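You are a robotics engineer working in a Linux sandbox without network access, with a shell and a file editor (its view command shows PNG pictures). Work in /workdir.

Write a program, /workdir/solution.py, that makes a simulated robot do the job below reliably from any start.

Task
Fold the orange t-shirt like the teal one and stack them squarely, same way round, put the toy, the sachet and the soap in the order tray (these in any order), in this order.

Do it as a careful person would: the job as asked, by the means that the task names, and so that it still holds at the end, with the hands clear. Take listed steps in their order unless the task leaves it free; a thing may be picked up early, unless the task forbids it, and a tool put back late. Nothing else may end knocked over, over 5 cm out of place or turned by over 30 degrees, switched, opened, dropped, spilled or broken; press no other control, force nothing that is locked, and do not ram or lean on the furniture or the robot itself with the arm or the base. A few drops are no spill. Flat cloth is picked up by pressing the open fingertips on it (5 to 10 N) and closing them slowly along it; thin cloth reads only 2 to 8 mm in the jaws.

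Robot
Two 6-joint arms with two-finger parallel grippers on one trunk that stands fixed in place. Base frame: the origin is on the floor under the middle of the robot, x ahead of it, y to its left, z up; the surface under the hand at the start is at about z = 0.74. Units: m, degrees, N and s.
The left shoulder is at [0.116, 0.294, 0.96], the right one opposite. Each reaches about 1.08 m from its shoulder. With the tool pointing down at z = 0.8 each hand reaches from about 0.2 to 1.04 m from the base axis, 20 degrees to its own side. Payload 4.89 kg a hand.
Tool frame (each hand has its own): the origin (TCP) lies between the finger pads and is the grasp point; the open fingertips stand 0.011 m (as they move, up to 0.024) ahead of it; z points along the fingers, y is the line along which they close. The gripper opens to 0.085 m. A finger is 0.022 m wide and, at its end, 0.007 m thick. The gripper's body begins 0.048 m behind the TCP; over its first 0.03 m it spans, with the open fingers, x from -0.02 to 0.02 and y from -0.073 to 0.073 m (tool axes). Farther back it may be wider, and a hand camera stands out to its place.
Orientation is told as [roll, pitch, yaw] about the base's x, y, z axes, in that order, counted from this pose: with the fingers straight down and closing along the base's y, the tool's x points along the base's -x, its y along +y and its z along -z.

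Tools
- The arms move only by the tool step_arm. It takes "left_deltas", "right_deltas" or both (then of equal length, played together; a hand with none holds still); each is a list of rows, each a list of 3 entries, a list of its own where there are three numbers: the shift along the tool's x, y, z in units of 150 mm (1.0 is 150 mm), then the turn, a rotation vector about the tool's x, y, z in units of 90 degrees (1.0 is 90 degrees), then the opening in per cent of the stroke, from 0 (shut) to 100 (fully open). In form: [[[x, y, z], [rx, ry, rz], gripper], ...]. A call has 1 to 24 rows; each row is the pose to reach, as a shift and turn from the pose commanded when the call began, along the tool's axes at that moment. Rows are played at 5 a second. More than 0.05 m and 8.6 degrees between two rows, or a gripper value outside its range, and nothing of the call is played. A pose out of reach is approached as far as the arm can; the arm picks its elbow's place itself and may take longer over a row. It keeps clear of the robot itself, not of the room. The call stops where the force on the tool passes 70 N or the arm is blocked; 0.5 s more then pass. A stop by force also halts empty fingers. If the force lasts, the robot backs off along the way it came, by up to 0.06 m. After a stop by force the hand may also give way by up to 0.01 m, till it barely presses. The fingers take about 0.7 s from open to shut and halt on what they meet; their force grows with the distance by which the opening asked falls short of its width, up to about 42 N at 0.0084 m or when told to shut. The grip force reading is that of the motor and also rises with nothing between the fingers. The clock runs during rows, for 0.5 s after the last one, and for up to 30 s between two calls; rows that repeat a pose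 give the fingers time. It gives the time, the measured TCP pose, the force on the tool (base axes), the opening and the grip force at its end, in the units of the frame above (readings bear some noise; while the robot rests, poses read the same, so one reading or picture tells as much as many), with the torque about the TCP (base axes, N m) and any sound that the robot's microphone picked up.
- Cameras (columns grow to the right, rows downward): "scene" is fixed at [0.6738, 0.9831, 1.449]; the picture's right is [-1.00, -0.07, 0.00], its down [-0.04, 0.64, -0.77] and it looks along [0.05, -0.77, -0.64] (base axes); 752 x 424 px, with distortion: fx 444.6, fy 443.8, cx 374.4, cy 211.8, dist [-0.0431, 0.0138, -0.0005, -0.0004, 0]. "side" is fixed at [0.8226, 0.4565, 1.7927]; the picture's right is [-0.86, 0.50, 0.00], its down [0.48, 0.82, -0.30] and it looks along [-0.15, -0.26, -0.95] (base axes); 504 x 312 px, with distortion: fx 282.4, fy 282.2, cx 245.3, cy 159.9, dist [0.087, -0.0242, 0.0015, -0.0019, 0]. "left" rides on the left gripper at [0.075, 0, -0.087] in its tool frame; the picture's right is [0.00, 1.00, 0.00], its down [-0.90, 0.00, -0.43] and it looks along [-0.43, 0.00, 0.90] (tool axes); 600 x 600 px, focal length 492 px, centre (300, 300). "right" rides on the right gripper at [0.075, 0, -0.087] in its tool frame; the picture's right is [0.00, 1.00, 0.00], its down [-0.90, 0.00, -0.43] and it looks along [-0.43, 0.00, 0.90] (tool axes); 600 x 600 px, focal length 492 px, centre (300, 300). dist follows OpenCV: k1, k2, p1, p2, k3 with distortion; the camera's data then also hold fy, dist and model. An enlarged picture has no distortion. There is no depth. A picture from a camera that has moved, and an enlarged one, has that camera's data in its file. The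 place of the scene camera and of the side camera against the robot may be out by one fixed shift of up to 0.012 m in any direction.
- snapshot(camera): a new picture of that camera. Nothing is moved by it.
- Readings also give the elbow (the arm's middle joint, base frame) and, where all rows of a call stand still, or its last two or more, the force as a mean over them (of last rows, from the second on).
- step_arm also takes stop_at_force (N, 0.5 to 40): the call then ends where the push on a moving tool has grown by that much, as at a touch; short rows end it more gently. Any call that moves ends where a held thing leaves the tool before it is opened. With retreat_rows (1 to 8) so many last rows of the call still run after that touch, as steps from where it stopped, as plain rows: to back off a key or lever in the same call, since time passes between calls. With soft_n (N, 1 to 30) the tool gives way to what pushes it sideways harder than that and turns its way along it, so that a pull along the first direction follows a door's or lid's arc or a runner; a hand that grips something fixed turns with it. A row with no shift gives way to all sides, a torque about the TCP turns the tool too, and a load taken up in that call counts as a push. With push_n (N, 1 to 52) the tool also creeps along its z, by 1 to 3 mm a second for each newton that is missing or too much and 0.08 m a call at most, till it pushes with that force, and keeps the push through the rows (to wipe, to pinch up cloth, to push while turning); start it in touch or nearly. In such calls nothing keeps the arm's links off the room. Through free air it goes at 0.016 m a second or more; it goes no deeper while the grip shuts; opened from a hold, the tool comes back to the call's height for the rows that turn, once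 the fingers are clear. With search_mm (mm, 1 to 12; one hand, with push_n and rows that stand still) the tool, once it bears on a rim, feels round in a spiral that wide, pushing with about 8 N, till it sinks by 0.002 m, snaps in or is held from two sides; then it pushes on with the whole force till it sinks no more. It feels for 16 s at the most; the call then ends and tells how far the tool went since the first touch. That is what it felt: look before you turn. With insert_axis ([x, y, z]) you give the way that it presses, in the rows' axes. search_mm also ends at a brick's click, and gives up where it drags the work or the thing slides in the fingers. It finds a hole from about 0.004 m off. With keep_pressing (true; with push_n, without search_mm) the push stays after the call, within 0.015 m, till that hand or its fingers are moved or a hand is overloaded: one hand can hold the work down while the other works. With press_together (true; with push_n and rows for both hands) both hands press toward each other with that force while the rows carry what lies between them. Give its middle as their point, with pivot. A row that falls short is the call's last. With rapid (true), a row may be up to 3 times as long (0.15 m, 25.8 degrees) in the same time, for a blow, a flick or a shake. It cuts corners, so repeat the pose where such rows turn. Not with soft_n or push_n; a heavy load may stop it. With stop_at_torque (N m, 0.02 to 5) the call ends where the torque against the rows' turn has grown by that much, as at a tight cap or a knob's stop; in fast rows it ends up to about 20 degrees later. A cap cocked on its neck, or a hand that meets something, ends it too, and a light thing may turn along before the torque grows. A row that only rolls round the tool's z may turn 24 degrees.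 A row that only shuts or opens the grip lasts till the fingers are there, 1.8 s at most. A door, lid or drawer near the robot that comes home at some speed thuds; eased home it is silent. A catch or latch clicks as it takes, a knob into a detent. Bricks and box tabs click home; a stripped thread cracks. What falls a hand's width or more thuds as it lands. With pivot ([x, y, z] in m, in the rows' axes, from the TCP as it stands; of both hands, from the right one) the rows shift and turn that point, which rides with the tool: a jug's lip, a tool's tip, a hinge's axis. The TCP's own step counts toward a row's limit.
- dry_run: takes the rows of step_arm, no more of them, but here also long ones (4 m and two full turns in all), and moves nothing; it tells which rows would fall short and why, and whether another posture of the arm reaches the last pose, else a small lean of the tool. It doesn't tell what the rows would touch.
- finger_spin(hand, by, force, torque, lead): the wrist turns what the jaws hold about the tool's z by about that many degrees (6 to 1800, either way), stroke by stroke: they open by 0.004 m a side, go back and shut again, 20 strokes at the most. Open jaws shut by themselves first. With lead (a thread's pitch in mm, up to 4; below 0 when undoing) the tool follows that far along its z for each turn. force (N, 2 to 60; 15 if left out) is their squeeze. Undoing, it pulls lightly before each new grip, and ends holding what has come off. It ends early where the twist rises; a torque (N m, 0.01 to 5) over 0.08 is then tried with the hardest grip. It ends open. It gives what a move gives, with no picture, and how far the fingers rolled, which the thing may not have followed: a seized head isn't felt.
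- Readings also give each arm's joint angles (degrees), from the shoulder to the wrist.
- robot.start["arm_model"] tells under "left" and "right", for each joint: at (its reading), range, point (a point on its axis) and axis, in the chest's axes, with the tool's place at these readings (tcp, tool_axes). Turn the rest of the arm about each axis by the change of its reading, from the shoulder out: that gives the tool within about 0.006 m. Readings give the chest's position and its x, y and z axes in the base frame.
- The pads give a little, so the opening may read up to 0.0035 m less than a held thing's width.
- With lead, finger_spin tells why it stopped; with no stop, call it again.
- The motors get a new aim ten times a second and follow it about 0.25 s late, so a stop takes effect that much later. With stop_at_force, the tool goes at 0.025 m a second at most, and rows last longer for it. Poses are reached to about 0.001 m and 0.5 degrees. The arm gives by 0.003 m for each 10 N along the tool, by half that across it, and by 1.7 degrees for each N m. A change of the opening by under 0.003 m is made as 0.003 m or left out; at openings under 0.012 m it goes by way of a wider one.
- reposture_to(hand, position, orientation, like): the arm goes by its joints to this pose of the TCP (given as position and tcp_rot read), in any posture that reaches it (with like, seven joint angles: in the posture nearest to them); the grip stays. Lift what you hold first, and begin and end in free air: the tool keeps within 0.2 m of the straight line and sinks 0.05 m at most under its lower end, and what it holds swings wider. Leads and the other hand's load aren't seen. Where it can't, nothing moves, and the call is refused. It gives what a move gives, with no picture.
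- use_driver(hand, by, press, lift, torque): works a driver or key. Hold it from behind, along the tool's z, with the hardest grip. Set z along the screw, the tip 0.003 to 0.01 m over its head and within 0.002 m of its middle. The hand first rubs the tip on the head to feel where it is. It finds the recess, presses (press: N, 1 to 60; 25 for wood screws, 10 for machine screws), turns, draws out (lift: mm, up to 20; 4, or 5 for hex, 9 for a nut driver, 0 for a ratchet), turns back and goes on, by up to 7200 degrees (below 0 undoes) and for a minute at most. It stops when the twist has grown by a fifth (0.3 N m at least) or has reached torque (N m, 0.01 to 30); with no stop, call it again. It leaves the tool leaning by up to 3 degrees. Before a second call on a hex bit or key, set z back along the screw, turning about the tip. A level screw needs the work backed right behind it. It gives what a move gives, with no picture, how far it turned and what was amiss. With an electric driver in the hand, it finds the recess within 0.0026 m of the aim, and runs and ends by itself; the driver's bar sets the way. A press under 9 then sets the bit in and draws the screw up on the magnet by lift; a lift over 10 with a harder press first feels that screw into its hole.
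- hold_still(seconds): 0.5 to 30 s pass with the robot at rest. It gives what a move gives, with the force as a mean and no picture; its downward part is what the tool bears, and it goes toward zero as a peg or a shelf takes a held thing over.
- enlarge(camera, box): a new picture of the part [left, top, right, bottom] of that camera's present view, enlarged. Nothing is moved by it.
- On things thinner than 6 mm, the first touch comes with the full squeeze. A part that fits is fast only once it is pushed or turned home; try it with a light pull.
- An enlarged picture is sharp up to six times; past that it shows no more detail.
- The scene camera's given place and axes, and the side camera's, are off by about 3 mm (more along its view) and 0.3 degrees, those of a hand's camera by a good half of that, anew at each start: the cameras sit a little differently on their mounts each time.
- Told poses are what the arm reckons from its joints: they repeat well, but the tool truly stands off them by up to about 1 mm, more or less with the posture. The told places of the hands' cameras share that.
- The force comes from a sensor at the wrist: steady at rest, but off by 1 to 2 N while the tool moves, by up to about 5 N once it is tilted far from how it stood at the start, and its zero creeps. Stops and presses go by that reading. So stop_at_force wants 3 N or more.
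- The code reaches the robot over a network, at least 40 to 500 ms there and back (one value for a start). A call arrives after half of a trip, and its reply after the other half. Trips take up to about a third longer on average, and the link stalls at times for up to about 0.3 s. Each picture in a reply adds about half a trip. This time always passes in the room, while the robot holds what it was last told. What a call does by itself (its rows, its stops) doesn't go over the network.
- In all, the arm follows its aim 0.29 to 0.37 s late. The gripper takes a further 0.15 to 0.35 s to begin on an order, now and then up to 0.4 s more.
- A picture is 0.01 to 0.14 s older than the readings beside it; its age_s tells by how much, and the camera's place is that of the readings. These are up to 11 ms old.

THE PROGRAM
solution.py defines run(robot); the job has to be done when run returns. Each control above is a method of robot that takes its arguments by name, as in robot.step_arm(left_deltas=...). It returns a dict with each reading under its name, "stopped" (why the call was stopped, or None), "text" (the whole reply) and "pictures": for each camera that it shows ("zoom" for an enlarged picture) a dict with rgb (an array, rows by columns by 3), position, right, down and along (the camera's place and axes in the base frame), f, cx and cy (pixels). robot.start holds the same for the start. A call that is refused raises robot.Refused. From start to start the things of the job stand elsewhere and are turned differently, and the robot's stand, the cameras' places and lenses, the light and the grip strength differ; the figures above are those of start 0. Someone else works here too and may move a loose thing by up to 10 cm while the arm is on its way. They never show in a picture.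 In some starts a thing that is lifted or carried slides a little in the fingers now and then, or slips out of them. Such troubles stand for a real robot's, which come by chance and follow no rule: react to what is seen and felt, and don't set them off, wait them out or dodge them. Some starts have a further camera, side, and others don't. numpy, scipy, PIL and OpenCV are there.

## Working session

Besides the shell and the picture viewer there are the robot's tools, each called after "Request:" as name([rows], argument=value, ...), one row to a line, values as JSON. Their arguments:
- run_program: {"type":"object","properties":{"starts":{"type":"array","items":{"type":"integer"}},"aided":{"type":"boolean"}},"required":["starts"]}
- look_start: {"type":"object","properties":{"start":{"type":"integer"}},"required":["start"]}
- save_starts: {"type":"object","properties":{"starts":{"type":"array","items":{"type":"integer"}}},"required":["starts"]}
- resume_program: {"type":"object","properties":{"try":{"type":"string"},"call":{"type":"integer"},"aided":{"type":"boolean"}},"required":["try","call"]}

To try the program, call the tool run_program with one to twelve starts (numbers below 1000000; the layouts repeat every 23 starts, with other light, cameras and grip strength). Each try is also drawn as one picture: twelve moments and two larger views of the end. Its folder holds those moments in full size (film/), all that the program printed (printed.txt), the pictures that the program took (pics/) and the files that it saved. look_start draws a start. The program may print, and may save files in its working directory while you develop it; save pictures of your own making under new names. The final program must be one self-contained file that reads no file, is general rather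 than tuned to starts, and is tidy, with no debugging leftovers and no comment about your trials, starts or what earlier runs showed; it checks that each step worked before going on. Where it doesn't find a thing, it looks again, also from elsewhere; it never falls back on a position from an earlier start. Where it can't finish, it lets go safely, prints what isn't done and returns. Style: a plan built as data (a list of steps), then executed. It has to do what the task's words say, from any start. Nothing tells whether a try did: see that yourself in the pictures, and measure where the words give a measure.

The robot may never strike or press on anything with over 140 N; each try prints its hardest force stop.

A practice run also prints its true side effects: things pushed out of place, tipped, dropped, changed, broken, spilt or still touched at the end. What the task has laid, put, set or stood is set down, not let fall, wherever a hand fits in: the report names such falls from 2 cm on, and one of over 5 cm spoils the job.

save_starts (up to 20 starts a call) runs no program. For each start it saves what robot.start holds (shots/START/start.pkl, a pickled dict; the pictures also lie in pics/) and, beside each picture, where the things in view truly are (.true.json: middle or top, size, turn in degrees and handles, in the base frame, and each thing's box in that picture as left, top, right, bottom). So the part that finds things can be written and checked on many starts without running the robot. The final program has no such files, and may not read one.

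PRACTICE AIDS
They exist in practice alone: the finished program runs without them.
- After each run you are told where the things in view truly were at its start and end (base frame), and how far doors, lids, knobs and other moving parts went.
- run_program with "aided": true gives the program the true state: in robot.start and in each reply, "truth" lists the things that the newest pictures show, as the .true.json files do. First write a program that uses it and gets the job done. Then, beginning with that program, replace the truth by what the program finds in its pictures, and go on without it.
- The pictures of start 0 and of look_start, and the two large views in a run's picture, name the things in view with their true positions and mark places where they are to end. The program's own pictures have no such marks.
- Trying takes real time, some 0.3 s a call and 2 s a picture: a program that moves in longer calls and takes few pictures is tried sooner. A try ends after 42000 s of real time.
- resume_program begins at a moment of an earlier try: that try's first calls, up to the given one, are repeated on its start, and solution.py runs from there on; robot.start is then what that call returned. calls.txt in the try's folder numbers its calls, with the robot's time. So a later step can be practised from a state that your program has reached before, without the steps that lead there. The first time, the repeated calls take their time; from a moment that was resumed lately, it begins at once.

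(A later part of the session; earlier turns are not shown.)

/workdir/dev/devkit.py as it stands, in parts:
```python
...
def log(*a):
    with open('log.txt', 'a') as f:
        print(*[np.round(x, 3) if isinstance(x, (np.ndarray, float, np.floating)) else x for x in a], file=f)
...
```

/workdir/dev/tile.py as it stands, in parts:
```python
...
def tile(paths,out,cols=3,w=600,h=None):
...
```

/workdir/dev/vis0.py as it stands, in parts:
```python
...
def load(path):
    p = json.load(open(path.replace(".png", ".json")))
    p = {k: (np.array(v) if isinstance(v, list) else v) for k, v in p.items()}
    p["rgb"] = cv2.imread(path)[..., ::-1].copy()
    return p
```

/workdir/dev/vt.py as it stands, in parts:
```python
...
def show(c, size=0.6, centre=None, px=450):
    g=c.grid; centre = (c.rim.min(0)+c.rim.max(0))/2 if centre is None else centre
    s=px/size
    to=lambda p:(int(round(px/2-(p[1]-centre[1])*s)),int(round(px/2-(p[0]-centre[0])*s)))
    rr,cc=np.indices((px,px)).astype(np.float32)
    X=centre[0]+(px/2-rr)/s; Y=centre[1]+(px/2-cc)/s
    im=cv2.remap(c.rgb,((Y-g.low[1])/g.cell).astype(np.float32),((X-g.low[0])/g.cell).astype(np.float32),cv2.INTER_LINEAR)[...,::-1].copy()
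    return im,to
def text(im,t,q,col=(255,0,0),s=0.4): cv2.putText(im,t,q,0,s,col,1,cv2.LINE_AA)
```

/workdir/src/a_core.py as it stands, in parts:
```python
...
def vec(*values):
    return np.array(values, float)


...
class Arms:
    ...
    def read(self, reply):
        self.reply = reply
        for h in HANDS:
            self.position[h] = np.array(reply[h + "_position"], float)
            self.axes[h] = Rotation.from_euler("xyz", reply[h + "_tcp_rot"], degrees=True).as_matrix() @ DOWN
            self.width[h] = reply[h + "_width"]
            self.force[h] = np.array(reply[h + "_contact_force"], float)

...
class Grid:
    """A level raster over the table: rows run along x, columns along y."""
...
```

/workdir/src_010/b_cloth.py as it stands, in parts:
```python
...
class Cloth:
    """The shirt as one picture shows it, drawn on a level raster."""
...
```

```bash
cd /workdir; for s in 2 3 4 6 8; do echo == $s; grep -vE "TRUTH|^tips" runs/012_start$s/log.txt | awk '/STEP goods/{f=1} f' | grep -E "PLACE|TROUBLE|g[1-9]|STOP" | cut -c1-150; cat runs/012_start$s/printed.txt | tail -3; done; python3 dev/tile.py 2>&1 | head -3; cat dev/tile.py dev/vt.py
```

```text
== 2
PLACE soap [ 0.034 -0.003] 0.0 0.0 [0.755 0.273] -24.599 []
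[91] 1r t=176.4 real=18 l [0.587,0.341,0.768] [0,0,7] F[-0.2,0.2,0.1] w0.038 g4.2  
[92] 1r t=177.8 real=4 l [0.587,0.341,0.768] [0,0,7] F[-0.3,0.2,-0.3] w0.038 g18.6  
[93] 3r t=179.3 real=5 l [0.586,0.341,0.814] [0,0,7] F[0.2,0.2,-0.8] w0.038 g18.3  
[94] 8r t=182.6 real=11 l [0.785,0.258,0.816] [0,0,-24] F[0.2,0.2,-0.2] w0.038 g18.4  
[95] 1r t=185.2 real=7 l [0.784,0.256,0.777] [0,0,-24] F[0.7,0.3,0.9] w0.038 g18.8 STOP stopped in row 1 (left hand): the force on the tool changed by
PLACE sachet [-0.035  0.034] 0.0 0.0 [0.755 0.273] -24.585 ['soap']
[108] 1r t=200.4 real=4 l [0.585,0.437,0.767] [0,0,36] F[0.2,0.5,0.9] w0.0407 g3.1  
[109] 1r t=202.5 real=6 l [0.585,0.437,0.768] [0,0,36] F[0.1,0.4,1.0] w0.0397 g8.9  
[110] 3r t=203.9 real=6 l [0.585,0.436,0.813] [0,0,36] F[0.2,0.2,-0.4] w0.0393 g8.2  
[111] 8r t=206.4 real=10 l [0.738,0.319,0.814] [0,0,-24] F[-0.2,0.2,-0.3] w0.0393 g8.7  
[112] 1r t=209.1 real=12 l [0.738,0.319,0.775] [0,0,-24] F[0.3,0.4,1.2] w0.0397 g8.2 STOP stopped in row 1 (left hand): the force on the tool changed 
PLACE toy [-0.028 -0.042] 0.0 0.0 [0.755 0.274] -24.845 ['soap', 'sachet']
[126] 1r t=225.6 real=4 l [0.589,0.244,0.769] [0,0,0] F[0.0,0.4,0.2] w0.026 g1.4  
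[127] 3r t=227.0 real=3 l [0.589,0.245,0.815] [0,0,0] F[0.2,0.2,-0.9] w0.026 g1.6  
TROUBLE the toy did not come up
PLACE toy [-0.028 -0.042] 0.0 0.0 [0.755 0.274] -24.819 ['soap', 'sachet']
[138] 1r t=242.1 real=4 l [0.586,0.26,0.768] [0,0,-7] F[0.4,0.6,0.3] w0.026 g2.5  
[139] 3r t=243.5 real=4 l [0.586,0.261,0.814] [0,0,-7] F[0.3,0.9,-1.5] w0.026 g3.1  
TROUBLE the toy did not come up
PLACE toy [-0.028 -0.042] 0.0 0.0 [0.755 0.275] -24.877 ['soap', 'sachet']
[150] 1r t=258.0 real=4 l [0.596,0.266,0.769] [0,0,-30] F[0.6,0.6,0.7] w0.026 g1.9  
[151] 3r t=259.4 real=4 l [0.597,0.266,0.815] [0,0,-30] F[0.3,0.2,-0.9] w0.026 g1.7  
TROUBLE the toy did not come up
the toy did not come up
['soap', 'sachet']
done
== 3
PLACE soap [ 0.034 -0.003] 35.0 0.017 [1.079 0.301] 5.547 []
[105] 1r t=206.3 real=5 l [0.843,0.284,0.769] [0,-10,4] F[-1.0,-0.3,0.5] w0.038 g18.2  
[106] 3r t=207.6 real=4 l [0.842,0.284,0.815] [0,-10,4] F[-0.3,0.2,-0.5] w0.038 g16.8  
[107] 8r t=209.9 real=7 l [1.08,0.298,0.819] [0,-35,5] F[0.0,-0.3,-0.3] w0.038 g17.3  
[108] 1r t=212.4 real=7 l [1.078,0.298,0.775] [0,-35,5] F[-0.4,-0.4,0.0] w0.038 g17.6  
PLACE sachet [-0.036  0.034] 15.0 0.006 [1.078 0.301] 5.618 ['soap']
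[121] 1r t=228.3 real=3 l [0.858,0.377,0.768] [0,-10,-4] F[-0.7,-0.2,0.4] w0.0405 g3.6  
[122] 1r t=229.6 real=4 l [0.858,0.377,0.768] [0,-10,-4] F[-0.7,-0.2,1.0] w0.0387 g11.3  
[123] 3r t=230.9 real=4 l [0.858,0.377,0.814] [0,-10,-4] F[-0.7,-0.1,-0.4] w0.0387 g11.9  
[124] 6r t=232.9 real=6 l [1.026,0.33,0.815] [0,-15,5] F[-0.5,-0.2,-1.2] w0.0387 g11.4  
[125] 1r t=235.1 real=7 l [1.027,0.331,0.777] [0,-15,5] F[-0.3,-0.1,0.3] w0.0387 g11.5  
PLACE toy [-0.028 -0.043] 20.0 0.011 [1.078 0.301] 5.554 ['soap', 'sachet']
[138] 1r t=249.5 real=4 l [0.89,0.206,0.77] [0,-10,-1] F[-0.4,-0.3,0.5] w0.0312 g17.6  
[139] 3r t=250.8 real=4 l [0.89,0.206,0.816] [0,-10,-1] F[-0.3,-0.5,-1.3] w0.0312 g17.4  
[140] 6r t=252.6 real=5 l [1.034,0.254,0.82] [0,-20,6] F[-0.6,-0.4,0.2] w0.0312 g18.2  
[141] 1r t=255.0 real=6 l [1.034,0.254,0.777] [0,-20,6] F[-0.4,0.4,-0.1] w0.0312 g18.2  
['soap', 'sachet', 'toy']
done
== 4
PLACE soap [ 0.034 -0.003] 0.0 0.0 [0.89  0.239] -16.761 []
[103] 1r t=234.1 real=4 l [0.749,0.301,0.769] [0,0,0] F[-0.8,-0.4,0.3] w0.0381 g16.7  
[104] 3r t=235.5 real=4 l [0.75,0.301,0.814] [0,0,0] F[-0.5,-0.1,-0.6] w0.0381 g17.3  
[105] 7r t=237.6 real=8 l [0.922,0.226,0.815] [0,0,-16] F[-0.9,0.3,0.0] w0.0381 g16.3  
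[106] 1r t=240.4 real=10 l [0.922,0.226,0.773] [0,0,-16] F[-0.3,0.1,0.3] w0.0381 g16.8 STOP stopped in row 1 (left hand): the force on the tool change
PLACE sachet [-0.035  0.034] 0.0 0.0 [0.89  0.239] -16.742 ['soap']
[119] 1r t=255.3 real=5 l [0.751,0.405,0.767] [0,-1,23] F[-0.7,0.1,1.0] w0.0399 g4.8  
[120] 1r t=256.6 real=5 l [0.751,0.405,0.768] [0,-1,23] F[-0.4,0.1,0.6] w0.0384 g17.5  
[121] 3r t=258.0 real=6 l [0.751,0.405,0.813] [0,0,23] F[-0.6,0.0,-0.5] w0.0384 g17.7  
[122] 6r t=260.0 real=9 l [0.866,0.281,0.815] [0,0,-16] F[-1.0,-0.3,-0.1] w0.0384 g17.1  
[123] 1r t=262.4 real=13 l [0.866,0.282,0.772] [0,0,-16] F[-0.5,0.1,0.0] w0.0384 g17.5  
PLACE toy [-0.028 -0.041] 0.0 0.0 [0.89  0.239] -16.817 ['soap', 'sachet']
[137] 1r t=278.8 real=5 l [0.722,0.21,0.769] [0,0,26] F[-0.5,0.0,0.2] w0.0261 g21.2  
[138] 3r t=280.2 real=4 l [0.723,0.211,0.815] [0,0,26] F[-0.1,0.2,-0.7] w0.0261 g21.0  
[139] 6r t=282.1 real=5 l [0.851,0.207,0.815] [0,0,-17] F[-0.3,0.1,-0.4] w0.0261 g21.6  
[140] 1r t=284.6 real=7 l [0.851,0.208,0.773] [0,0,-17] F[-0.5,0.2,-0.2] w0.0261 g20.8  
['soap', 'sachet', 'toy']
done
== 6
PLACE soap [ 0.034 -0.003] 15.0 0.006 [0.993 0.351] 17.841 []
TROUBLE the soap did not come up
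PLACE soap [ 0.034 -0.003] 15.0 0.006 [0.993 0.351] 17.752 []
[107] 1r t=207.3 real=5 l [0.896,0.453,0.769] [0,-10,5] F[0.0,-0.4,0.7] w0.0381 g17.5  
[108] 3r t=208.9 real=6 l [0.896,0.453,0.815] [0,-10,5] F[0.3,-0.5,-0.3] w0.0381 g17.5  
[109] 6r t=211.0 real=9 l [1.015,0.356,0.817] [0,-15,18] F[0.2,-0.8,0.0] w0.0381 g17.2  
[110] 1r t=213.6 real=7 l [1.015,0.356,0.776] [0,-15,18] F[0.6,-1.1,0.1] w0.0381 g17.7  
PLACE sachet [-0.035  0.034] 0.0 0.0 [0.993 0.352] 17.786 ['soap']
[123] 1r t=230.9 real=4 l [0.865,0.553,0.767] [0,0,-9] F[0.4,-0.5,0.8] w0.0405 g3.6  
[124] 1r t=232.4 real=5 l [0.865,0.553,0.768] [0,0,-9] F[-0.3,-0.6,1.4] w0.0387 g13.3  
[125] 3r t=234.0 real=7 l [0.865,0.554,0.813] [0,0,-9] F[0.3,-0.3,-0.5] w0.0387 g12.6  
[126] 7r t=236.3 real=8 l [0.949,0.373,0.814] [0,0,18] F[0.1,-0.3,-0.3] w0.0387 g13.6  
[127] 1r t=238.8 real=9 l [0.949,0.373,0.773] [0,0,18] F[0.0,-0.5,-0.1] w0.0387 g13.4  
PLACE toy [-0.028 -0.041] 5.0 0.0 [0.993 0.352] 17.804 ['soap', 'sachet']
[141] 1r t=257.8 real=4 l [0.835,0.334,0.769] [0,-5,9] F[0.6,0.0,1.0] w0.0261 g17.1  
[142] 3r t=259.3 real=3 l [0.835,0.333,0.816] [0,-5,9] F[0.5,-0.8,0.1] w0.0261 g17.4  
[143] 5r t=261.4 real=5 l [0.978,0.304,0.816] [0,-5,17] F[-0.1,-0.4,-0.1] w0.0261 g16.8  
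[144] 1r t=264.0 real=7 l [0.977,0.303,0.774] [0,-5,17] F[0.2,-0.2,0.3] w0.0261 g17.5  
the soap did not come up
['soap', 'sachet', 'toy']
done
== 8
PLACE soap [ 0.034 -0.003] 0.0 0.0 [0.908 0.392] 11.446 []
[100] 1r t=216.7 real=3 l [0.738,0.39,0.768] [0,0,-8] F[0.3,-0.3,0.2] w0.0381 g17.4  
[101] 3r t=218.1 real=4 l [0.739,0.39,0.814] [0,0,-8] F[0.3,0.2,-0.7] w0.0381 g17.2  
[102] 7r t=220.3 real=7 l [0.942,0.395,0.816] [0,0,11] F[-0.4,-0.2,0.3] w0.0381 g17.7  
[103] 1r t=222.8 real=8 l [0.942,0.396,0.773] [0,0,11] F[0.2,-0.5,-0.4] w0.0381 g17.9  
PLACE sachet [-0.035  0.034] 0.0 0.0 [0.909 0.391] 11.471 ['soap']
[116] 1r t=238.3 real=5 l [0.727,0.466,0.768] [0,0,3] F[0.5,0.2,1.1] w0.0405 g3.4  
[117] 1r t=239.5 real=5 l [0.727,0.467,0.768] [0,0,3] F[0.7,0.4,1.1] w0.0391 g9.5  
[118] 3r t=240.9 real=5 l [0.728,0.467,0.812] [0,0,3] F[0.2,0.0,0.0] w0.0391 g9.4  
[119] 5r t=242.7 real=6 l [0.867,0.417,0.816] [0,0,11] F[-0.2,0.1,0.0] w0.0391 g9.0  
[120] 1r t=245.2 real=8 l [0.867,0.418,0.772] [0,0,11] F[-0.1,-0.4,0.5] w0.0391 g8.6  
PLACE toy [-0.028 -0.041] 0.0 0.0 [0.907 0.394] 11.036 ['soap', 'sachet']
[134] 1r t=262.7 real=5 l [0.752,0.287,0.769] [0,0,24] F[0.0,0.7,0.1] w0.0258 g16.7  
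[135] 3r t=264.1 real=5 l [0.753,0.286,0.815] [0,0,24] F[0.2,0.5,-0.6] w0.0258 g17.9  
[136] 5r t=265.9 real=6 l [0.887,0.349,0.816] [0,0,11] F[0.0,-0.5,-0.2] w0.0258 g17.0  
[137] 1r t=268.4 real=8 l [0.888,0.348,0.773] [0,0,12] F[-0.4,-0.5,-0.1] w0.0258 g17.2  
['soap', 'sachet', 'toy']
done
Traceback (most recent call last):
  File "/workdir/dev/tile.py", line 15, in <module>
    tile(sys.argv[3:],'/workdir/dev/t.png',int(sys.argv[1]),int(sys.argv[2]))
import sys,cv2,numpy as np
def tile(paths,out,cols=3,w=600,h=None):
    ims=[]
    for p in paths:
        im=cv2.imread(p) if isinstance(p,str) else p
        s=w/im.shape[1]
        im=cv2.resize(im,None,fx=s,fy=s,interpolation=cv2.INTER_AREA if s<1 else cv2.INTER_CUBIC)
        if isinstance(p,str): cv2.putText(im,'/'.join(p.split('/')[-3::2]),(5,18),0,0.55,(0,0,255),2)
        ims.append(im)
    H=max(i.shape[0] for i in ims)
    ims=[np.pad(i,((0,H-i.shape[0]),(0,max(0,w-i.shape[1])),(0,0)))[:,:w] for i in ims]
    while len(ims)%cols: ims.append(np.zeros_like(ims[0]))
    cv2.imwrite(out,np.vstack([np.hstack(ims[i:i+cols]) for i in range(0,len(ims),cols)]))
if __name__=='__main__':
    tile(sys.argv[3:],'/workdir/dev/t.png',int(sys.argv[1]),int(sys.argv[2]))
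import sys,glob,json,re,pickle; sys.path.insert(0,'/workdir/dev')
import numpy as np, cv2
from vis0 import load
from tile import tile
exec(''.join(open(f).read() for f in sorted(glob.glob('/workdir/src/[a-y]_*.py'))))
def show(c, size=0.6, centre=None, px=450):
    g=c.grid; centre = (c.rim.min(0)+c.rim.max(0))/2 if centre is None else centre
    s=px/size
    to=lambda p:(int(round(px/2-(p[1]-centre[1])*s)),int(round(px/2-(p[0]-centre[0])*s)))
    rr,cc=np.indices((px,px)).astype(np.float32)
    X=centre[0]+(px/2-rr)/s; Y=centre[1]+(px/2-cc)/s
    im=cv2.remap(c.rgb,((Y-g.low[1])/g.cell).astype(np.float32),((X-g.low[0])/g.cell).astype(np.float32),cv2.INTER_LINEAR)[...,::-1].copy()
    return im,to
def text(im,t,q,col=(255,0,0),s=0.4): cv2.putText(im,t,q,0,s,col,1,cv2.LINE_AA)
```

```bash
cd /workdir; ls runs/012_start6/film; python3 - <<'E'
from PIL import Image
import numpy as np
def crop(f,box,size): return np.array(Image.open(f).convert('RGB').crop(box).resize(size,Image.LANCZOS))
a=[crop('runs/012_start6/pics/083_right.png',(100,100,500,500),(600,600)),crop('runs/012_start6/pics/091_right.png',(0,0,600,600),(600,600)),crop('runs/012_start6/pics/104_left.png',(130,130,470,470),(600,600))]
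b=[crop('runs/012_start8/pics/090_right.png',(100,100,500,500),(600,600)),crop('runs/012_start8/pics/098_right.png',(0,0,600,600),(600,600)),crop('runs/012_start8/pics/111_left.png',(130,130,470,470),(600,600))]
Image.fromarray(np.vstack([np.hstack(a),np.hstack(b)])).save('dev/t.png')
E
```

```text
00_0s.png
01_18s.png
02_38s.png
03_62s.png
04_82s.png
05_105s.png
06_137s.png
07_159s.png
08_173s.png
09_203s.png
10_240s.png
11_271s.png
```

View /workdir/dev/t.png

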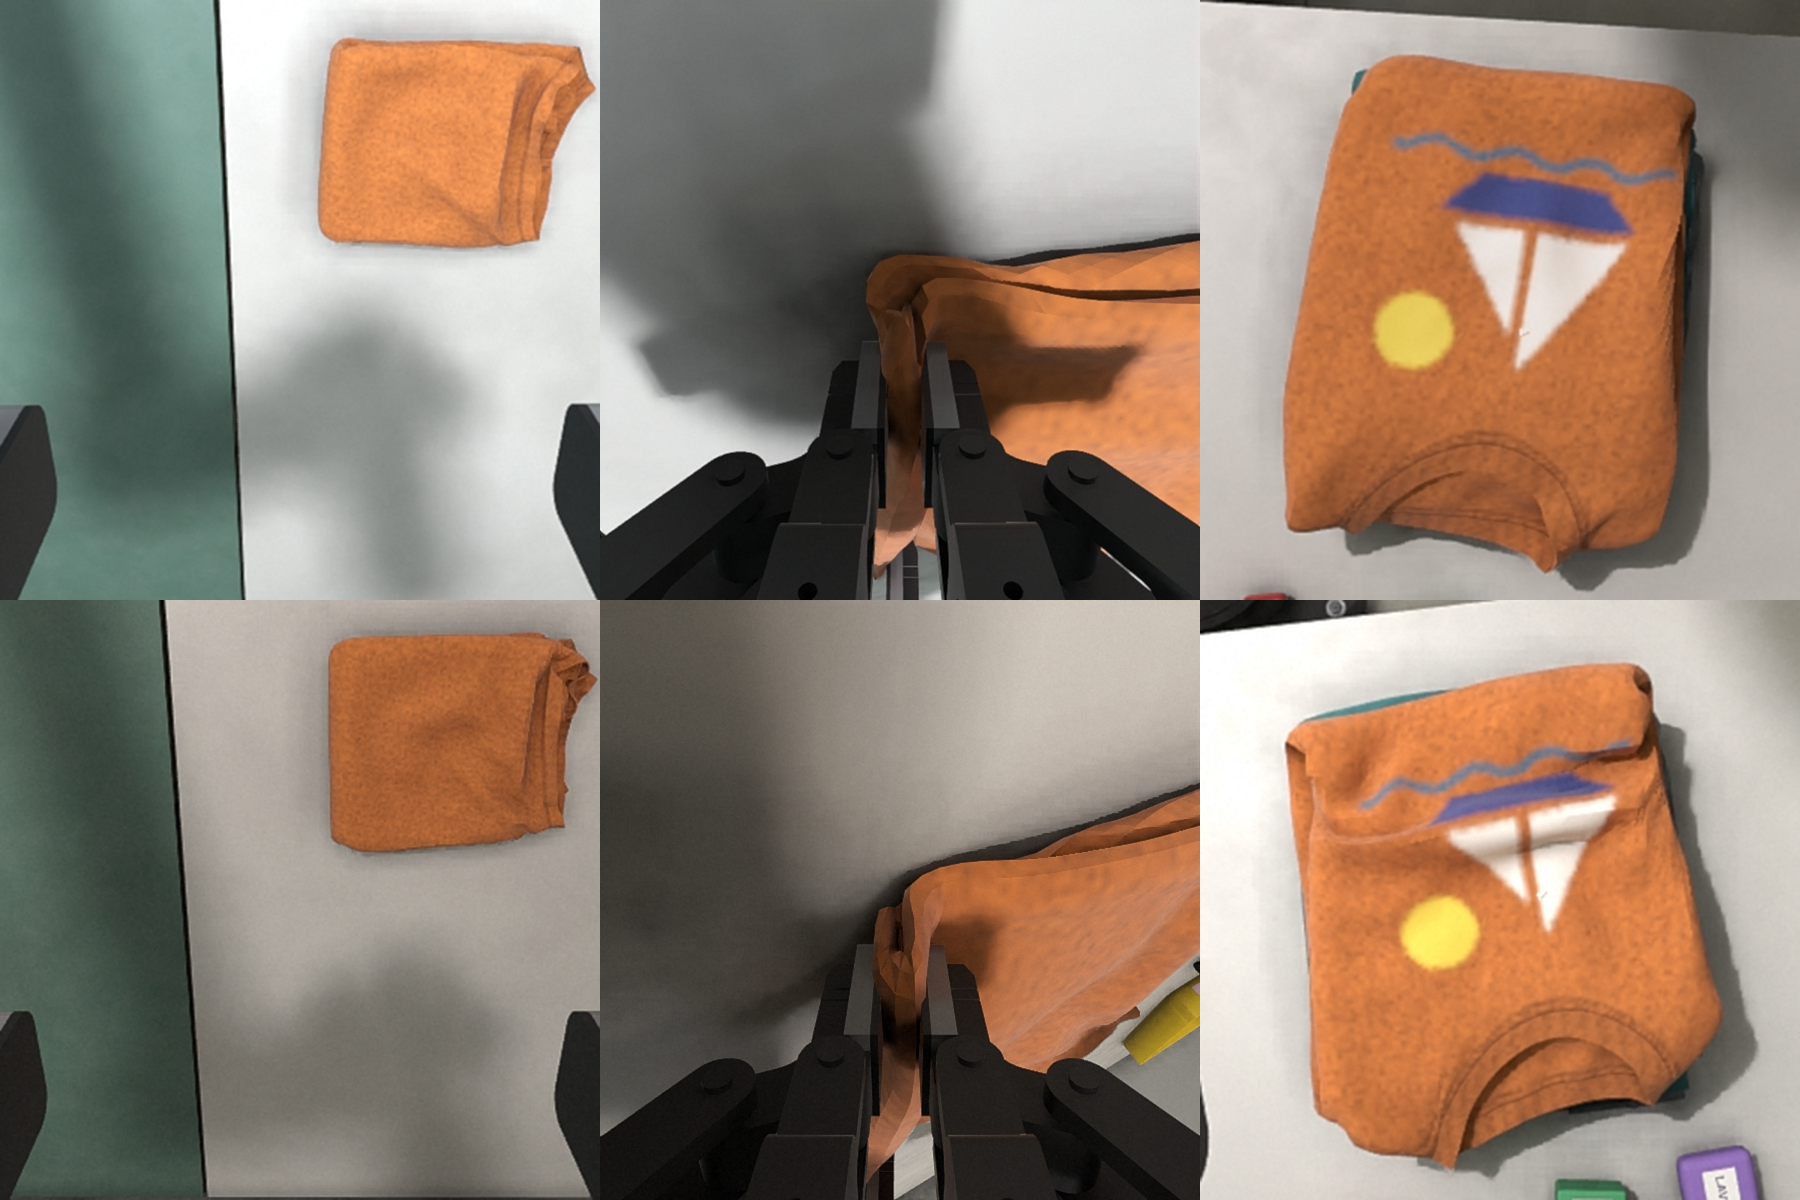

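```bash
cd /workdir; cat > dev/zc.py <<'E'
# zc.py RUN cols px size start:pic ... : zoom on the collar end
exec(open('/workdir/dev/vt.py').read())
run=sys.argv[1]; cols=int(sys.argv[2]); px=int(sys.argv[3]); size=float(sys.argv[4]); ims=[]
G=Grid((0.2,-0.8),(1.3,0.6),0.0007)
for a in sys.argv[5:]:
    s,n=a.split(':'); c=Cloth(load(f'/workdir/runs/{run}_start{s}/pics/{n}_right.png'),G,0.746)
    ctr=vec(c.rim[:,0].max()-size/2+0.03, c.rim[:,1].max()-size/2+0.04)
    im,to=show(c,size,ctr,px=px); im=np.clip(im*(200/np.percentile(im[...,2],80)),0,255).astype(np.uint8); text(im,a,(4,14),(0,0,255),0.5); ims.append(im)
tile(ims,'/workdir/dev/t.png',cols,px)
E
python3 dev/zc.py 012 4 470 0.33 5:043 7:040 10:058 5:059 0:044 1:058 2:044 3:060 4:064 6:057 8:062 9:041
```

```text
(no output)
```

View /workdir/dev/t.png

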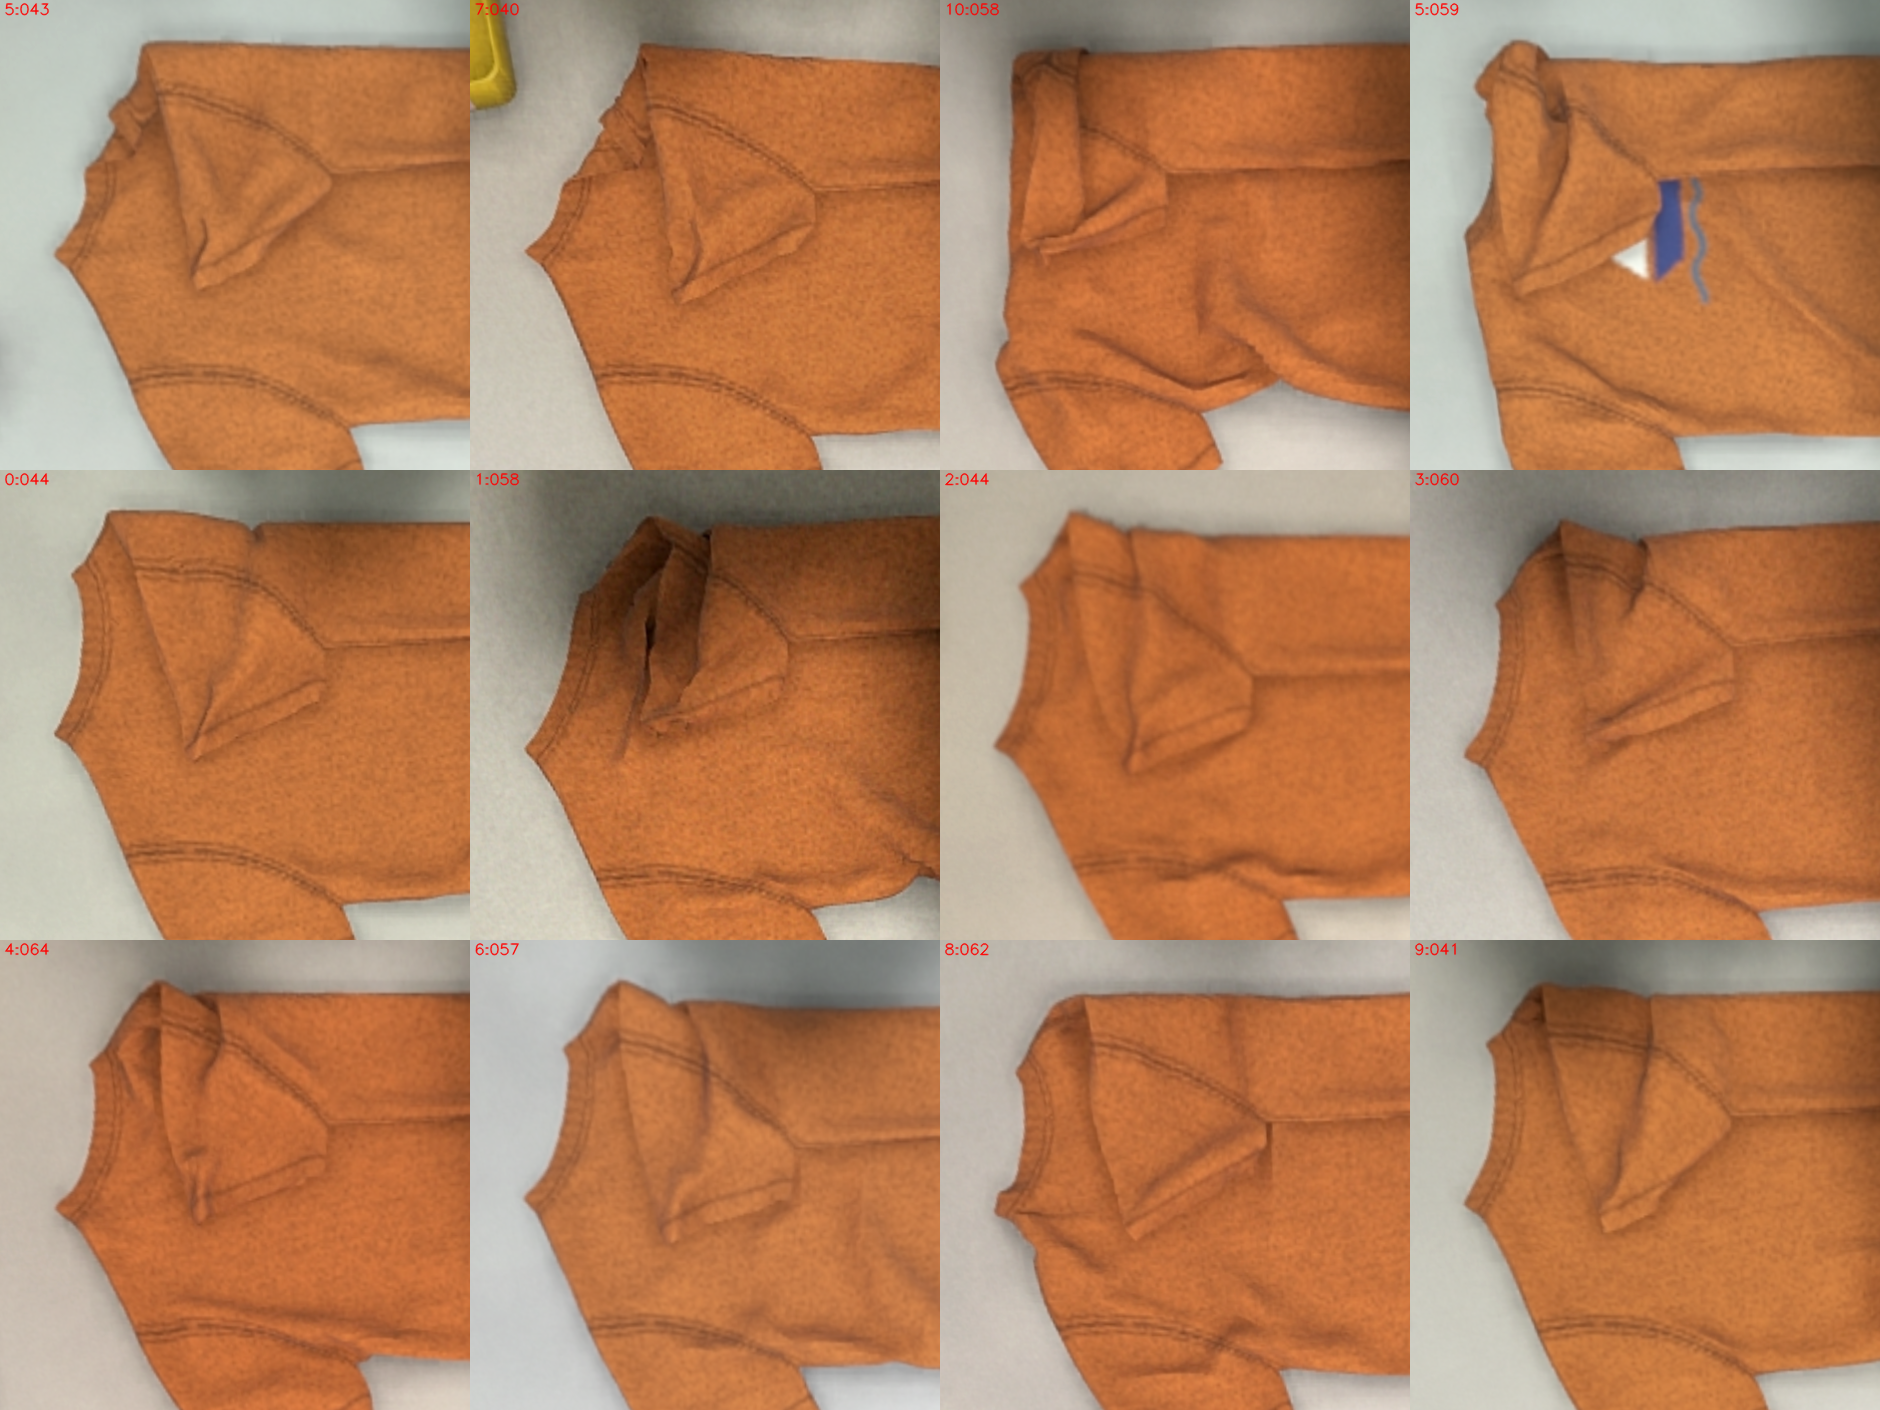

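```bash
cd /workdir; python3 - <<'E'
import re,glob
out=[]
for s in (2,3,4,6,8,9):
    d=f'runs/012_start{s}'; L=open(d+'/log.txt').read().split('\n'); n=0
    fs=sorted(glob.glob(d+'/pics/*_right.png'))
    for l in L:
        if re.match(r'\[\d+\] snapshot right',l): n+=1
        if l.startswith(('STEP fold_near','STRIP','PACKET')): out.append(f'{s}:{fs[n].split("/")[-1][:3]}')
print(' '.join(out))
import subprocess
subprocess.run(['python3','dev/zc.py','012','6','316','0.3']+out)
E
```

```text
2:044 2:058 2:075 3:060 3:072 3:086 4:064 4:079 4:095 6:057 6:070 6:083 8:062 8:076 8:090 9:041 9:056 9:069
```

View /workdir/dev/t.png

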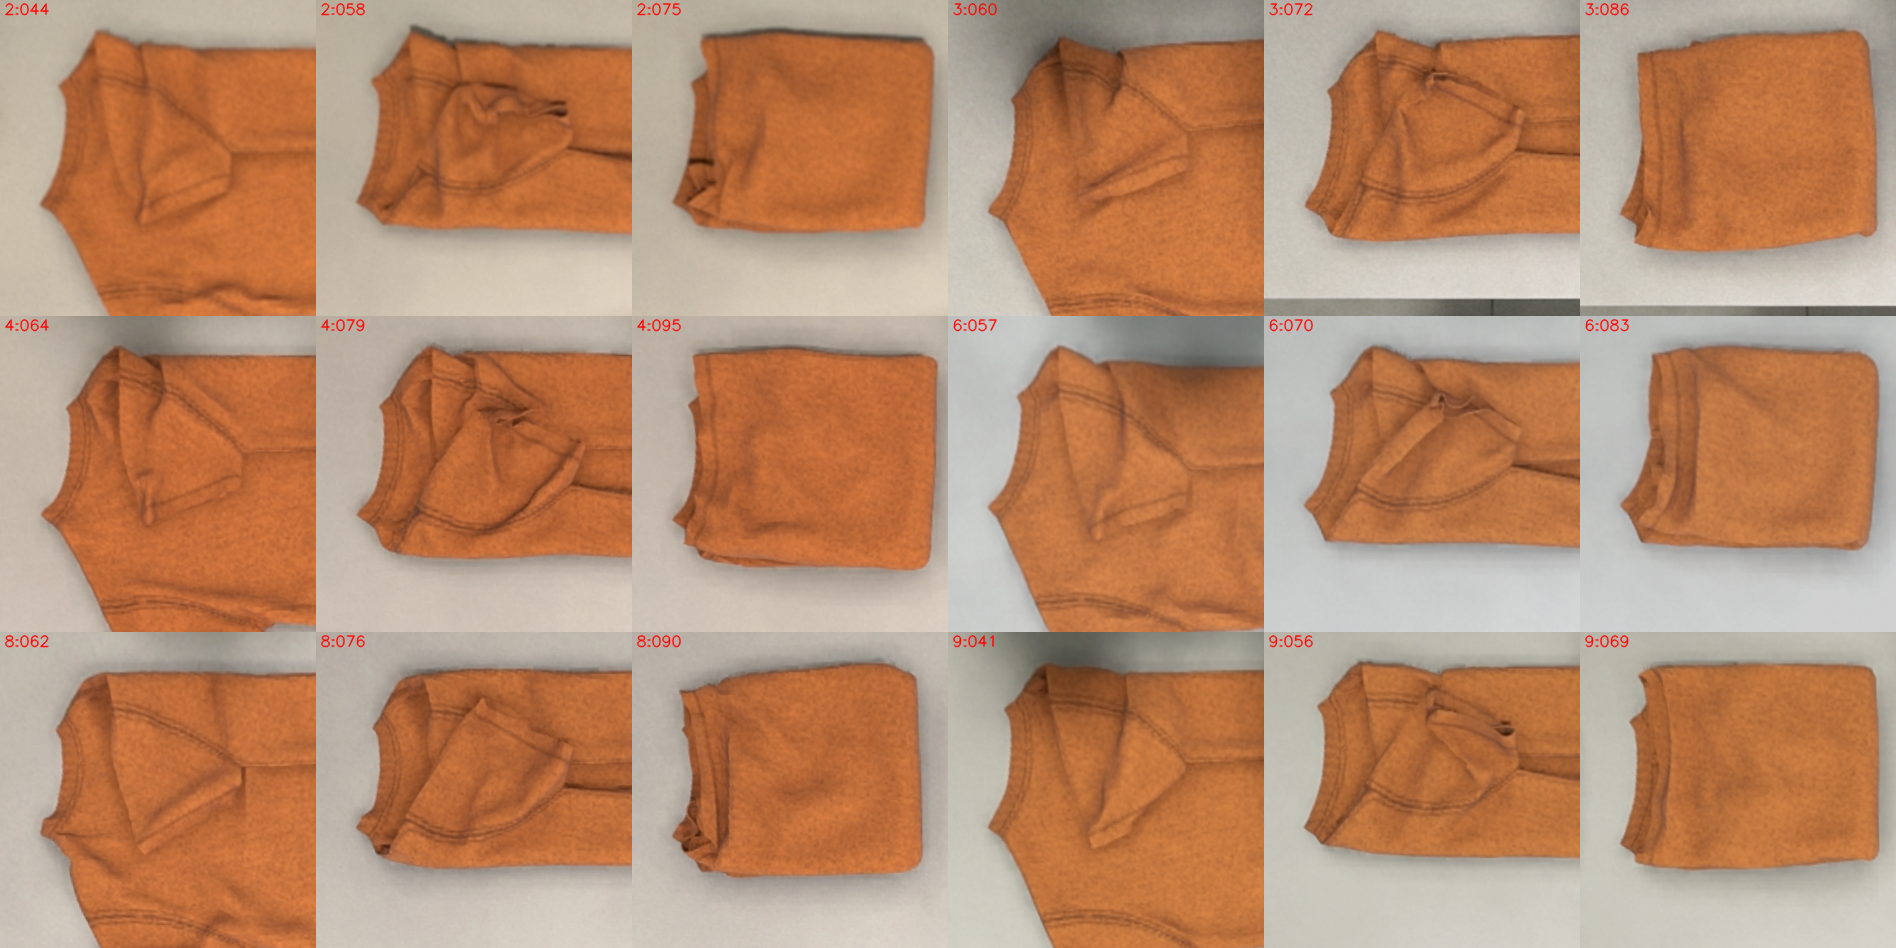

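```bash
cd /workdir; cat dev/mock.py dev/m5.py; for s in 6 8 10; do grep -o "real=[0-9]*" runs/012_start$s/log.txt | cut -d= -f2 | paste -sd+ | bc; done; python3 - <<'E'
import json,glob
for s in range(12):
    f=glob.glob(f'shots/{s}/**/*scene.true.json',recursive=True)
    T=json.load(open(f[0])); T=T if isinstance(T,list) else T.get('things',T)
    print(s,[(t['name'][:6],[round(v,2) for v in (t.get('middle') or t.get('top'))[:2]],t.get('turn')) for t in T])
E
```

```text
"""kinematic stand-in for the robot; pictures come from a callback"""
import sys,os,pickle,json,glob,numpy as np
from scipy.spatial.transform import Rotation as Ro
sys.path.insert(0,'/workdir/dev'); from vis0 import load
DOWN=np.diag([-1.,1,-1])
class Mock:
    class Refused(Exception): pass
    def __init__(s,start,pic,ns):
        s.start=pickle.load(open(f'/workdir/shots/{start}/start.pkl','rb')); s.pic=pic; s.ns=ns
        th={}
        for f in glob.glob(f'/workdir/shots/{start}/pics/*.true.json'):
            for t in json.load(open(f))['things']: th[t['name']]=t
        s.start['truth']=list(th.values()); s.t=0
        s.p={h:np.array(s.start[h+'_position']) for h in('left','right')}
        s.a={h:Ro.from_euler('xyz',s.start[h+'_tcp_rot'],degrees=True).as_matrix()@DOWN for h in s.p}
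        s.o={h:100 for h in s.p}
    def reply(s,**k):
        r=dict(stopped=None,text='',t=round(s.t,1),pictures={},truth=s.start['truth']); r.update(k)
        for h in s.p:
            r[h+'_position']=s.p[h].round(4).tolist(); r[h+'_tcp_rot']=Ro.from_matrix(s.a[h]@DOWN).as_euler('xyz',degrees=True).tolist()
            r[h+'_width']=max(0.004,round(s.o[h]*0.00085,4)); r[h+'_contact_force']=[0,0,0]; r[h+'_grasp_force']=20
        return r
    def dry_run(s,**k): return s.reply()
    def hold_still(s,seconds): s.t+=seconds; return s.reply()
    def step_arm(s,left_deltas=None,right_deltas=None,rapid=False,stop_at_force=None,**k):
        D={h:d for h,d in(('left',left_deltas),('right',right_deltas)) if d}
        n=len(list(D.values())[0]); assert 1<=n<=24 and all(len(d)==n for d in D.values())
        p0={h:s.p[h].copy() for h in D}; a0={h:s.a[h].copy() for h in D}; warn=[]; stopped=None
        for i in range(n):
            for h,d in D.items():
                p=p0[h]+a0[h]@np.array(d[i][0])*0.15; a=a0[h]@Ro.from_rotvec(np.array(d[i][1])*90,degrees=True).as_matrix()
                m=3 if rapid else 1
                assert np.linalg.norm(p-s.p[h])<=0.05*m and np.degrees(Ro.from_matrix(s.a[h].T@a).magnitude())<=8.6*m,('row too long',h,i)
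                s.p[h],s.a[h],s.o[h]=p,a,d[i][2]
                P=s.ns['Posture'](h,p,a,s.o[h]); st,ro=P.stretch[0],P.roll[0]; low=(P.balls[0,6:,2]-P.RADII[6:]).min()-0.74
                if st>0.815 or st<0.2 or abs(ro)>172 or low<0.008: warn.append(f'REACH {h} row {i} {st:.3f} {low:.3f} {ro:.0f}')
            g=s.ns['gap_between'](*[s.ns['Posture'](h,s.p[h],s.a[h],s.o[h]).balls[0] for h in('left','right')])
            if g<0.015: warn.append(f'GAP row {i} {g:.3f}')
            if stop_at_force and len(D)==2 and np.linalg.norm(s.p['left']-s.p['right'])>getattr(s,'taut',0.44): stopped='force'; break
        s.t+=0.2*n+0.8
        return s.reply(text='\n'.join(warn[:3]),stopped=stopped)
    def snapshot(s,camera):
        s.t+=0.3
        return s.reply(pictures={camera:s.pic(s,camera)})
def setup(start):
    d=f'/tmp/mock/000_start{start}'; os.makedirs(d,exist_ok=True); os.chdir(d)
    if os.path.exists('log.txt'): os.remove('log.txt')
    ns={}; exec(compile(open('/workdir/solution.py').read(),'solution.py','exec'),ns); return ns
# whole pipeline on a kinematic mock with drawn pictures
import sys; sys.path.insert(0,'/workdir/dev')
from mock import *
import cv2,re
def camera(m,h):
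    a=m.a[h]; n=lambda v:np.array(v)/np.linalg.norm(v)
    return dict(position=m.p[h]+a@np.array([0.075,0,-0.087]),right=a@np.array([0,1.,0]),down=a@n([-.9,0,-.43]),along=a@n([-.43,0,.9]),f=492.,cx=300.,cy=300.,rgb=np.full((600,600,3),170,np.uint8))
def draw(ns,p,poly,z,col):
    poly=np.vstack([np.linspace(a,b,8,endpoint=False) for a,b in zip(poly,np.roll(poly,-1,0))])
    u,v,d=ns['project'](p,np.c_[poly,np.full(len(poly),z)]); k=d>0.02
    if k.sum()>2: cv2.fillPoly(p['rgb'],[np.clip(np.c_[u,v][k]*8,-1e5,1e5).astype(np.int32)],col,cv2.LINE_AA,3)
half=[(0.445,0),(0.451,0.035),(0.465,0.056),(0.415,0.17),(0.36,0.264),(0.267,0.218),(0.28,0.178),(0,0.173)]
def shirt(far=1,near=1):
    def side(f): return half if f else half[:3]+[(0.445,0.102),(0,0.102)]
    return np.array(side(far)+[(t,-l) for t,l in side(near)[:0:-1]])
def main(st):
    ns=setup(st); S=dict(poly=None,stage='heap')
    way,across,vec=ns['way'],ns['across'],ns['vec']
    def wrapf(name,after):
        f=ns[name]
        def g(*a,**k):
            r=f(*a,**k); after(*a); return r
        ns[name]=g
    def put(P,o,a,n): S['poly']=o+P[:,:1]*a+P[:,1:]*n
    def after_spread(J,hold,turns,kind):
        L,R=J.released; J.R._r.taut=0.32
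        if kind=='corners':
            a=way(90); put(shirt(0,1)*[1,1],L-0.465*a-0.056*way(0),a,way(0)); S['stage']='r1'
            P=np.array(half[:3]+[(0,0.056)]+[(t,-l) for t,l in half[:0:-1]]); put(P,L-0.465*a-0.056*way(0),a,way(0))
        else:
            a=way(18); n=way(108); put(shirt(1,0),L-0.35*a-0.25*n,a,n); S['stage']='r2'
    wrapf('spread',after_spread)
    def after_drape(J,hold,cuff): f=J.frame; S['f']=(f.origin-0.102*f.out,f.along,f.out); put(shirt(0,1),*S['f']); S['stage']='d'
    wrapf('drape',after_drape)
    lg=ns['Hold'].let_go
    def let_go(hold,*a):
        o,al,n=S.get('f',(0,0,0)); T=hold.tips(); lg(hold,*a)
        if S['stage']=='d':
            sh=0.102-0.08-(T['right'][:2]-o)@n*1.0-0.102-0.0+0.005
            S['f']=(o+((T['right'][:2]-o)@n+0.045)*n,al,n); put(shirt(0,0),*S['f']); S['stage']='strip'
        elif S['stage']=='strip':
            P=shirt(0,0); P[:,0]=np.maximum(P[:,0],0.232); P=np.array([(0.232,-.102),(0.232,.102),(.465,.102),(.465,-.102)]); put(P,*S['f']); S['stage']='packet'
        elif S['stage']=='packet': S['stage']='stacked'
    ns['Hold'].let_go=let_go
    def pic(m,cam):
        if cam=='scene': return camera(m,'left')
        p=camera(m,cam); th={t['name']:t for t in m.start['truth']}
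        def rect(t,l,w,yaw):
            c=np.array(t.get('centre',t.get('top'))[:2]); a=way(yaw)*l/2; b=across(way(yaw))*w/2; return np.array([c+a+b,c+a-b,c-a-b,c-a+b])
        t=th['folded teal t-shirt']; draw(ns,p,rect(t,.23,.205,t['yaw']+90),0.771,(40,130,130))
        if S['poly'] is None:
            c=np.array(th['orange t-shirt']['centre'][:2]); S['poly']=c+np.array([(0.1,0.1),(0.05,-0.02),(-0.02,-0.1),(-0.1,-0.05),(-0.05,0.08)])
        if S['stage']=='stacked': draw(ns,p,rect(t,.23,.205,t['yaw']+90),0.79,(200,100,40)); return p
        draw(ns,p,S['poly'],0.743,(200,100,40))
        if S['stage'] in('r1','r2'): c=S['poly'].mean(0); draw(ns,p,c+0.02*np.array([(1,1),(1,-1),(-1,-1),(-1,1)]),0.743,(230,230,230))
        return p
    m=Mock(st,pic,ns); ns['run'](m)
    L=[l for l in open('log.txt') if not l.startswith(('DRY','   TR'))]
    if len(sys.argv)==2: print(''.join(l[:230].rstrip()+'\n' for l in L if 'snapshot' not in l))
    else:
        for l in L:
            if l.startswith(('STEP',)): print(l.split()[1],end='; ')
            if l.startswith('pinch'): print(l[l.find('yaw'):].strip().replace('lean ','').replace('yaw ',''),end='; ')
            if 'REACH' in l or 'GAP' in l: print('\n  ',l[:12],l[l.rfind("['"):].strip()[:120])
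            if l.startswith(('TROUBLE','HOLD')) or 'Error' in l or 'File' in l: print(re.sub(r'\[\[.*\]\]','',l.strip())[:70],end='; ')
        print('\n==',st,round(m.t))
for st in map(int,sys.argv[1:]): main(st)bash: bc: command not found
bash: bc: command not found
bash: bc: command not found
Traceback (most recent call last):
  File "<stdin>", line 5, in <module>
TypeError: 'NoneType' object is not subscriptable
```

```bash
cd /workdir; python3 - <<'E'
import json,glob,re
for s in (6,8,10):
    print(s,sum(map(int,re.findall(r'real=(\d+)',open(f'runs/012_start{s}/log.txt').read()))))
for s in range(12):
    th={}
    for f in glob.glob(f'shots/{s}/pics/*.true.json'):
        for t in json.load(open(f))['things']: th[t['name']]=t
    print(s,' '.join(f"{n.replace('folded ','')[:6]}{[round(v,2) for v in (t.get('centre') or t.get('top'))[:2]]}{round(t.get('yaw') or 0)}" for n,t in th.items()))
print(th['orange t-shirt']); print(th['folded teal t-shirt'])
E
```

```text
6 6331
8 7412
10 5096
0 orange[0.6, 0.03]0 toy[0.78, 0.34]2 order [0.93, 0.48]-66 sachet[0.77, 0.55]30 soap[0.78, 0.44]-22 teal t[0.56, 0.45]-87 grey t[0.56, 0.45]-90
1 orange[0.77, -0.07]0 toy[0.92, 0.18]28 order [1.09, 0.22]-107 sachet[0.97, 0.39]-8 soap[0.92, 0.3]6 teal t[0.72, 0.27]-87 grey t[0.72, 0.28]-90
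2 orange[0.47, -0.08]0 toy[0.59, 0.24]0 order [0.76, 0.27]-114 sachet[0.58, 0.43]36 soap[0.59, 0.34]7 teal t[0.38, 0.31]-90 grey t[0.39, 0.32]-93 green [0.47, 0.72]0
3 orange[0.81, -0.08]0 toy[0.91, 0.21]-1 order [1.08, 0.3]-84 sachet[0.87, 0.38]-4 soap[0.86, 0.29]5 teal t[0.66, 0.28]-88 grey t[0.67, 0.29]-90
4 orange[0.64, -0.13]0 toy[0.72, 0.21]26 order [0.89, 0.24]-107 sachet[0.75, 0.41]23 soap[0.75, 0.3]0 teal t[0.53, 0.26]-85 grey t[0.53, 0.26]-88 green [0.62, 0.67]0
5 orange[0.56, -0.12]0 toy[0.61, 0.18]-7 order [0.79, 0.3]-116 sachet[0.63, 0.38]-4 soap[0.63, 0.3]2 teal t[0.44, 0.33]-85 grey t[0.44, 0.34]-87 green [0.52, 0.67]0
6 orange[0.74, 0.02]0 toy[0.84, 0.33]9 order [0.99, 0.35]-72 sachet[0.87, 0.55]-9 soap[0.84, 0.44]4 teal t[0.63, 0.45]-95 grey t[0.64, 0.46]-97
7 orange[0.58, -0.15]0 toy[0.72, 0.23]-8 order [0.87, 0.22]-79 sachet[0.74, 0.38]3 soap[0.71, 0.3]2 teal t[0.54, 0.32]-86 grey t[0.54, 0.32]-88 green [0.62, 0.67]0
8 orange[0.64, -0.03]0 toy[0.75, 0.28]23 order [0.91, 0.39]-79 sachet[0.73, 0.46]3 soap[0.74, 0.39]-8 teal t[0.54, 0.36]-89 grey t[0.55, 0.36]-92
9 orange[0.71, -0.06]0 toy[0.78, 0.21]-17 order [0.95, 0.25]-54 sachet[0.79, 0.38]3 soap[0.77, 0.3]-5 teal t[0.58, 0.29]-91 grey t[0.59, 0.3]-94 green [0.67, 0.67]0
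10 orange[0.74, -0.02]0 toy[0.83, 0.26]3 order [0.98, 0.29]-86 sachet[0.82, 0.41]29 soap[0.84, 0.32]0 teal t[0.63, 0.29]-91 grey t[0.63, 0.29]-94
11 orange[0.67, 0.0]0 toy[0.77, 0.27]9 order [0.93, 0.29]-75 sachet[0.81, 0.44]-3 soap[0.77, 0.35]-3 teal t[0.58, 0.36]-87 grey t[0.58, 0.36]-90 green [0.67, 0.72]0
{'name': 'orange t-shirt', 'centre': [0.671, 0.003, 0.765], 'corners': [[0.56, -0.045, 0.752], [0.648, -0.106, 0.756], [0.804, 0.071, 0.744], [0.688, 0.129, 0.757]], 'top_z': 0.824, 'own_corners': [[0.589, 0.029, 0.742], [0.659, -0.028, 0.754], [0.681, 0.105, 0.741], [0.633, -0.062, 0.741]], 'lies_open': 0.19, 'neck': [0.761, 0.065, 0.743]}
{'name': 'folded teal t-shirt', 'centre': [0.58, 0.357, 0.771], 'size': [0.215, 0.244, 0.021], 'yaw': -87.0, 'tilt': 0, 'foot_top_z': [0.761, 0.781], 'box': [17, 65, 304, 348]}
```

```bash
cd /workdir; python3 dev/tile.py 2 750 runs/012_start6/film/03_62s.png runs/012_start6/film/07_159s.png runs/012_start6/pics/095_scene.png runs/012_start6/pics/105_scene.png
```

```text
(no output)
```

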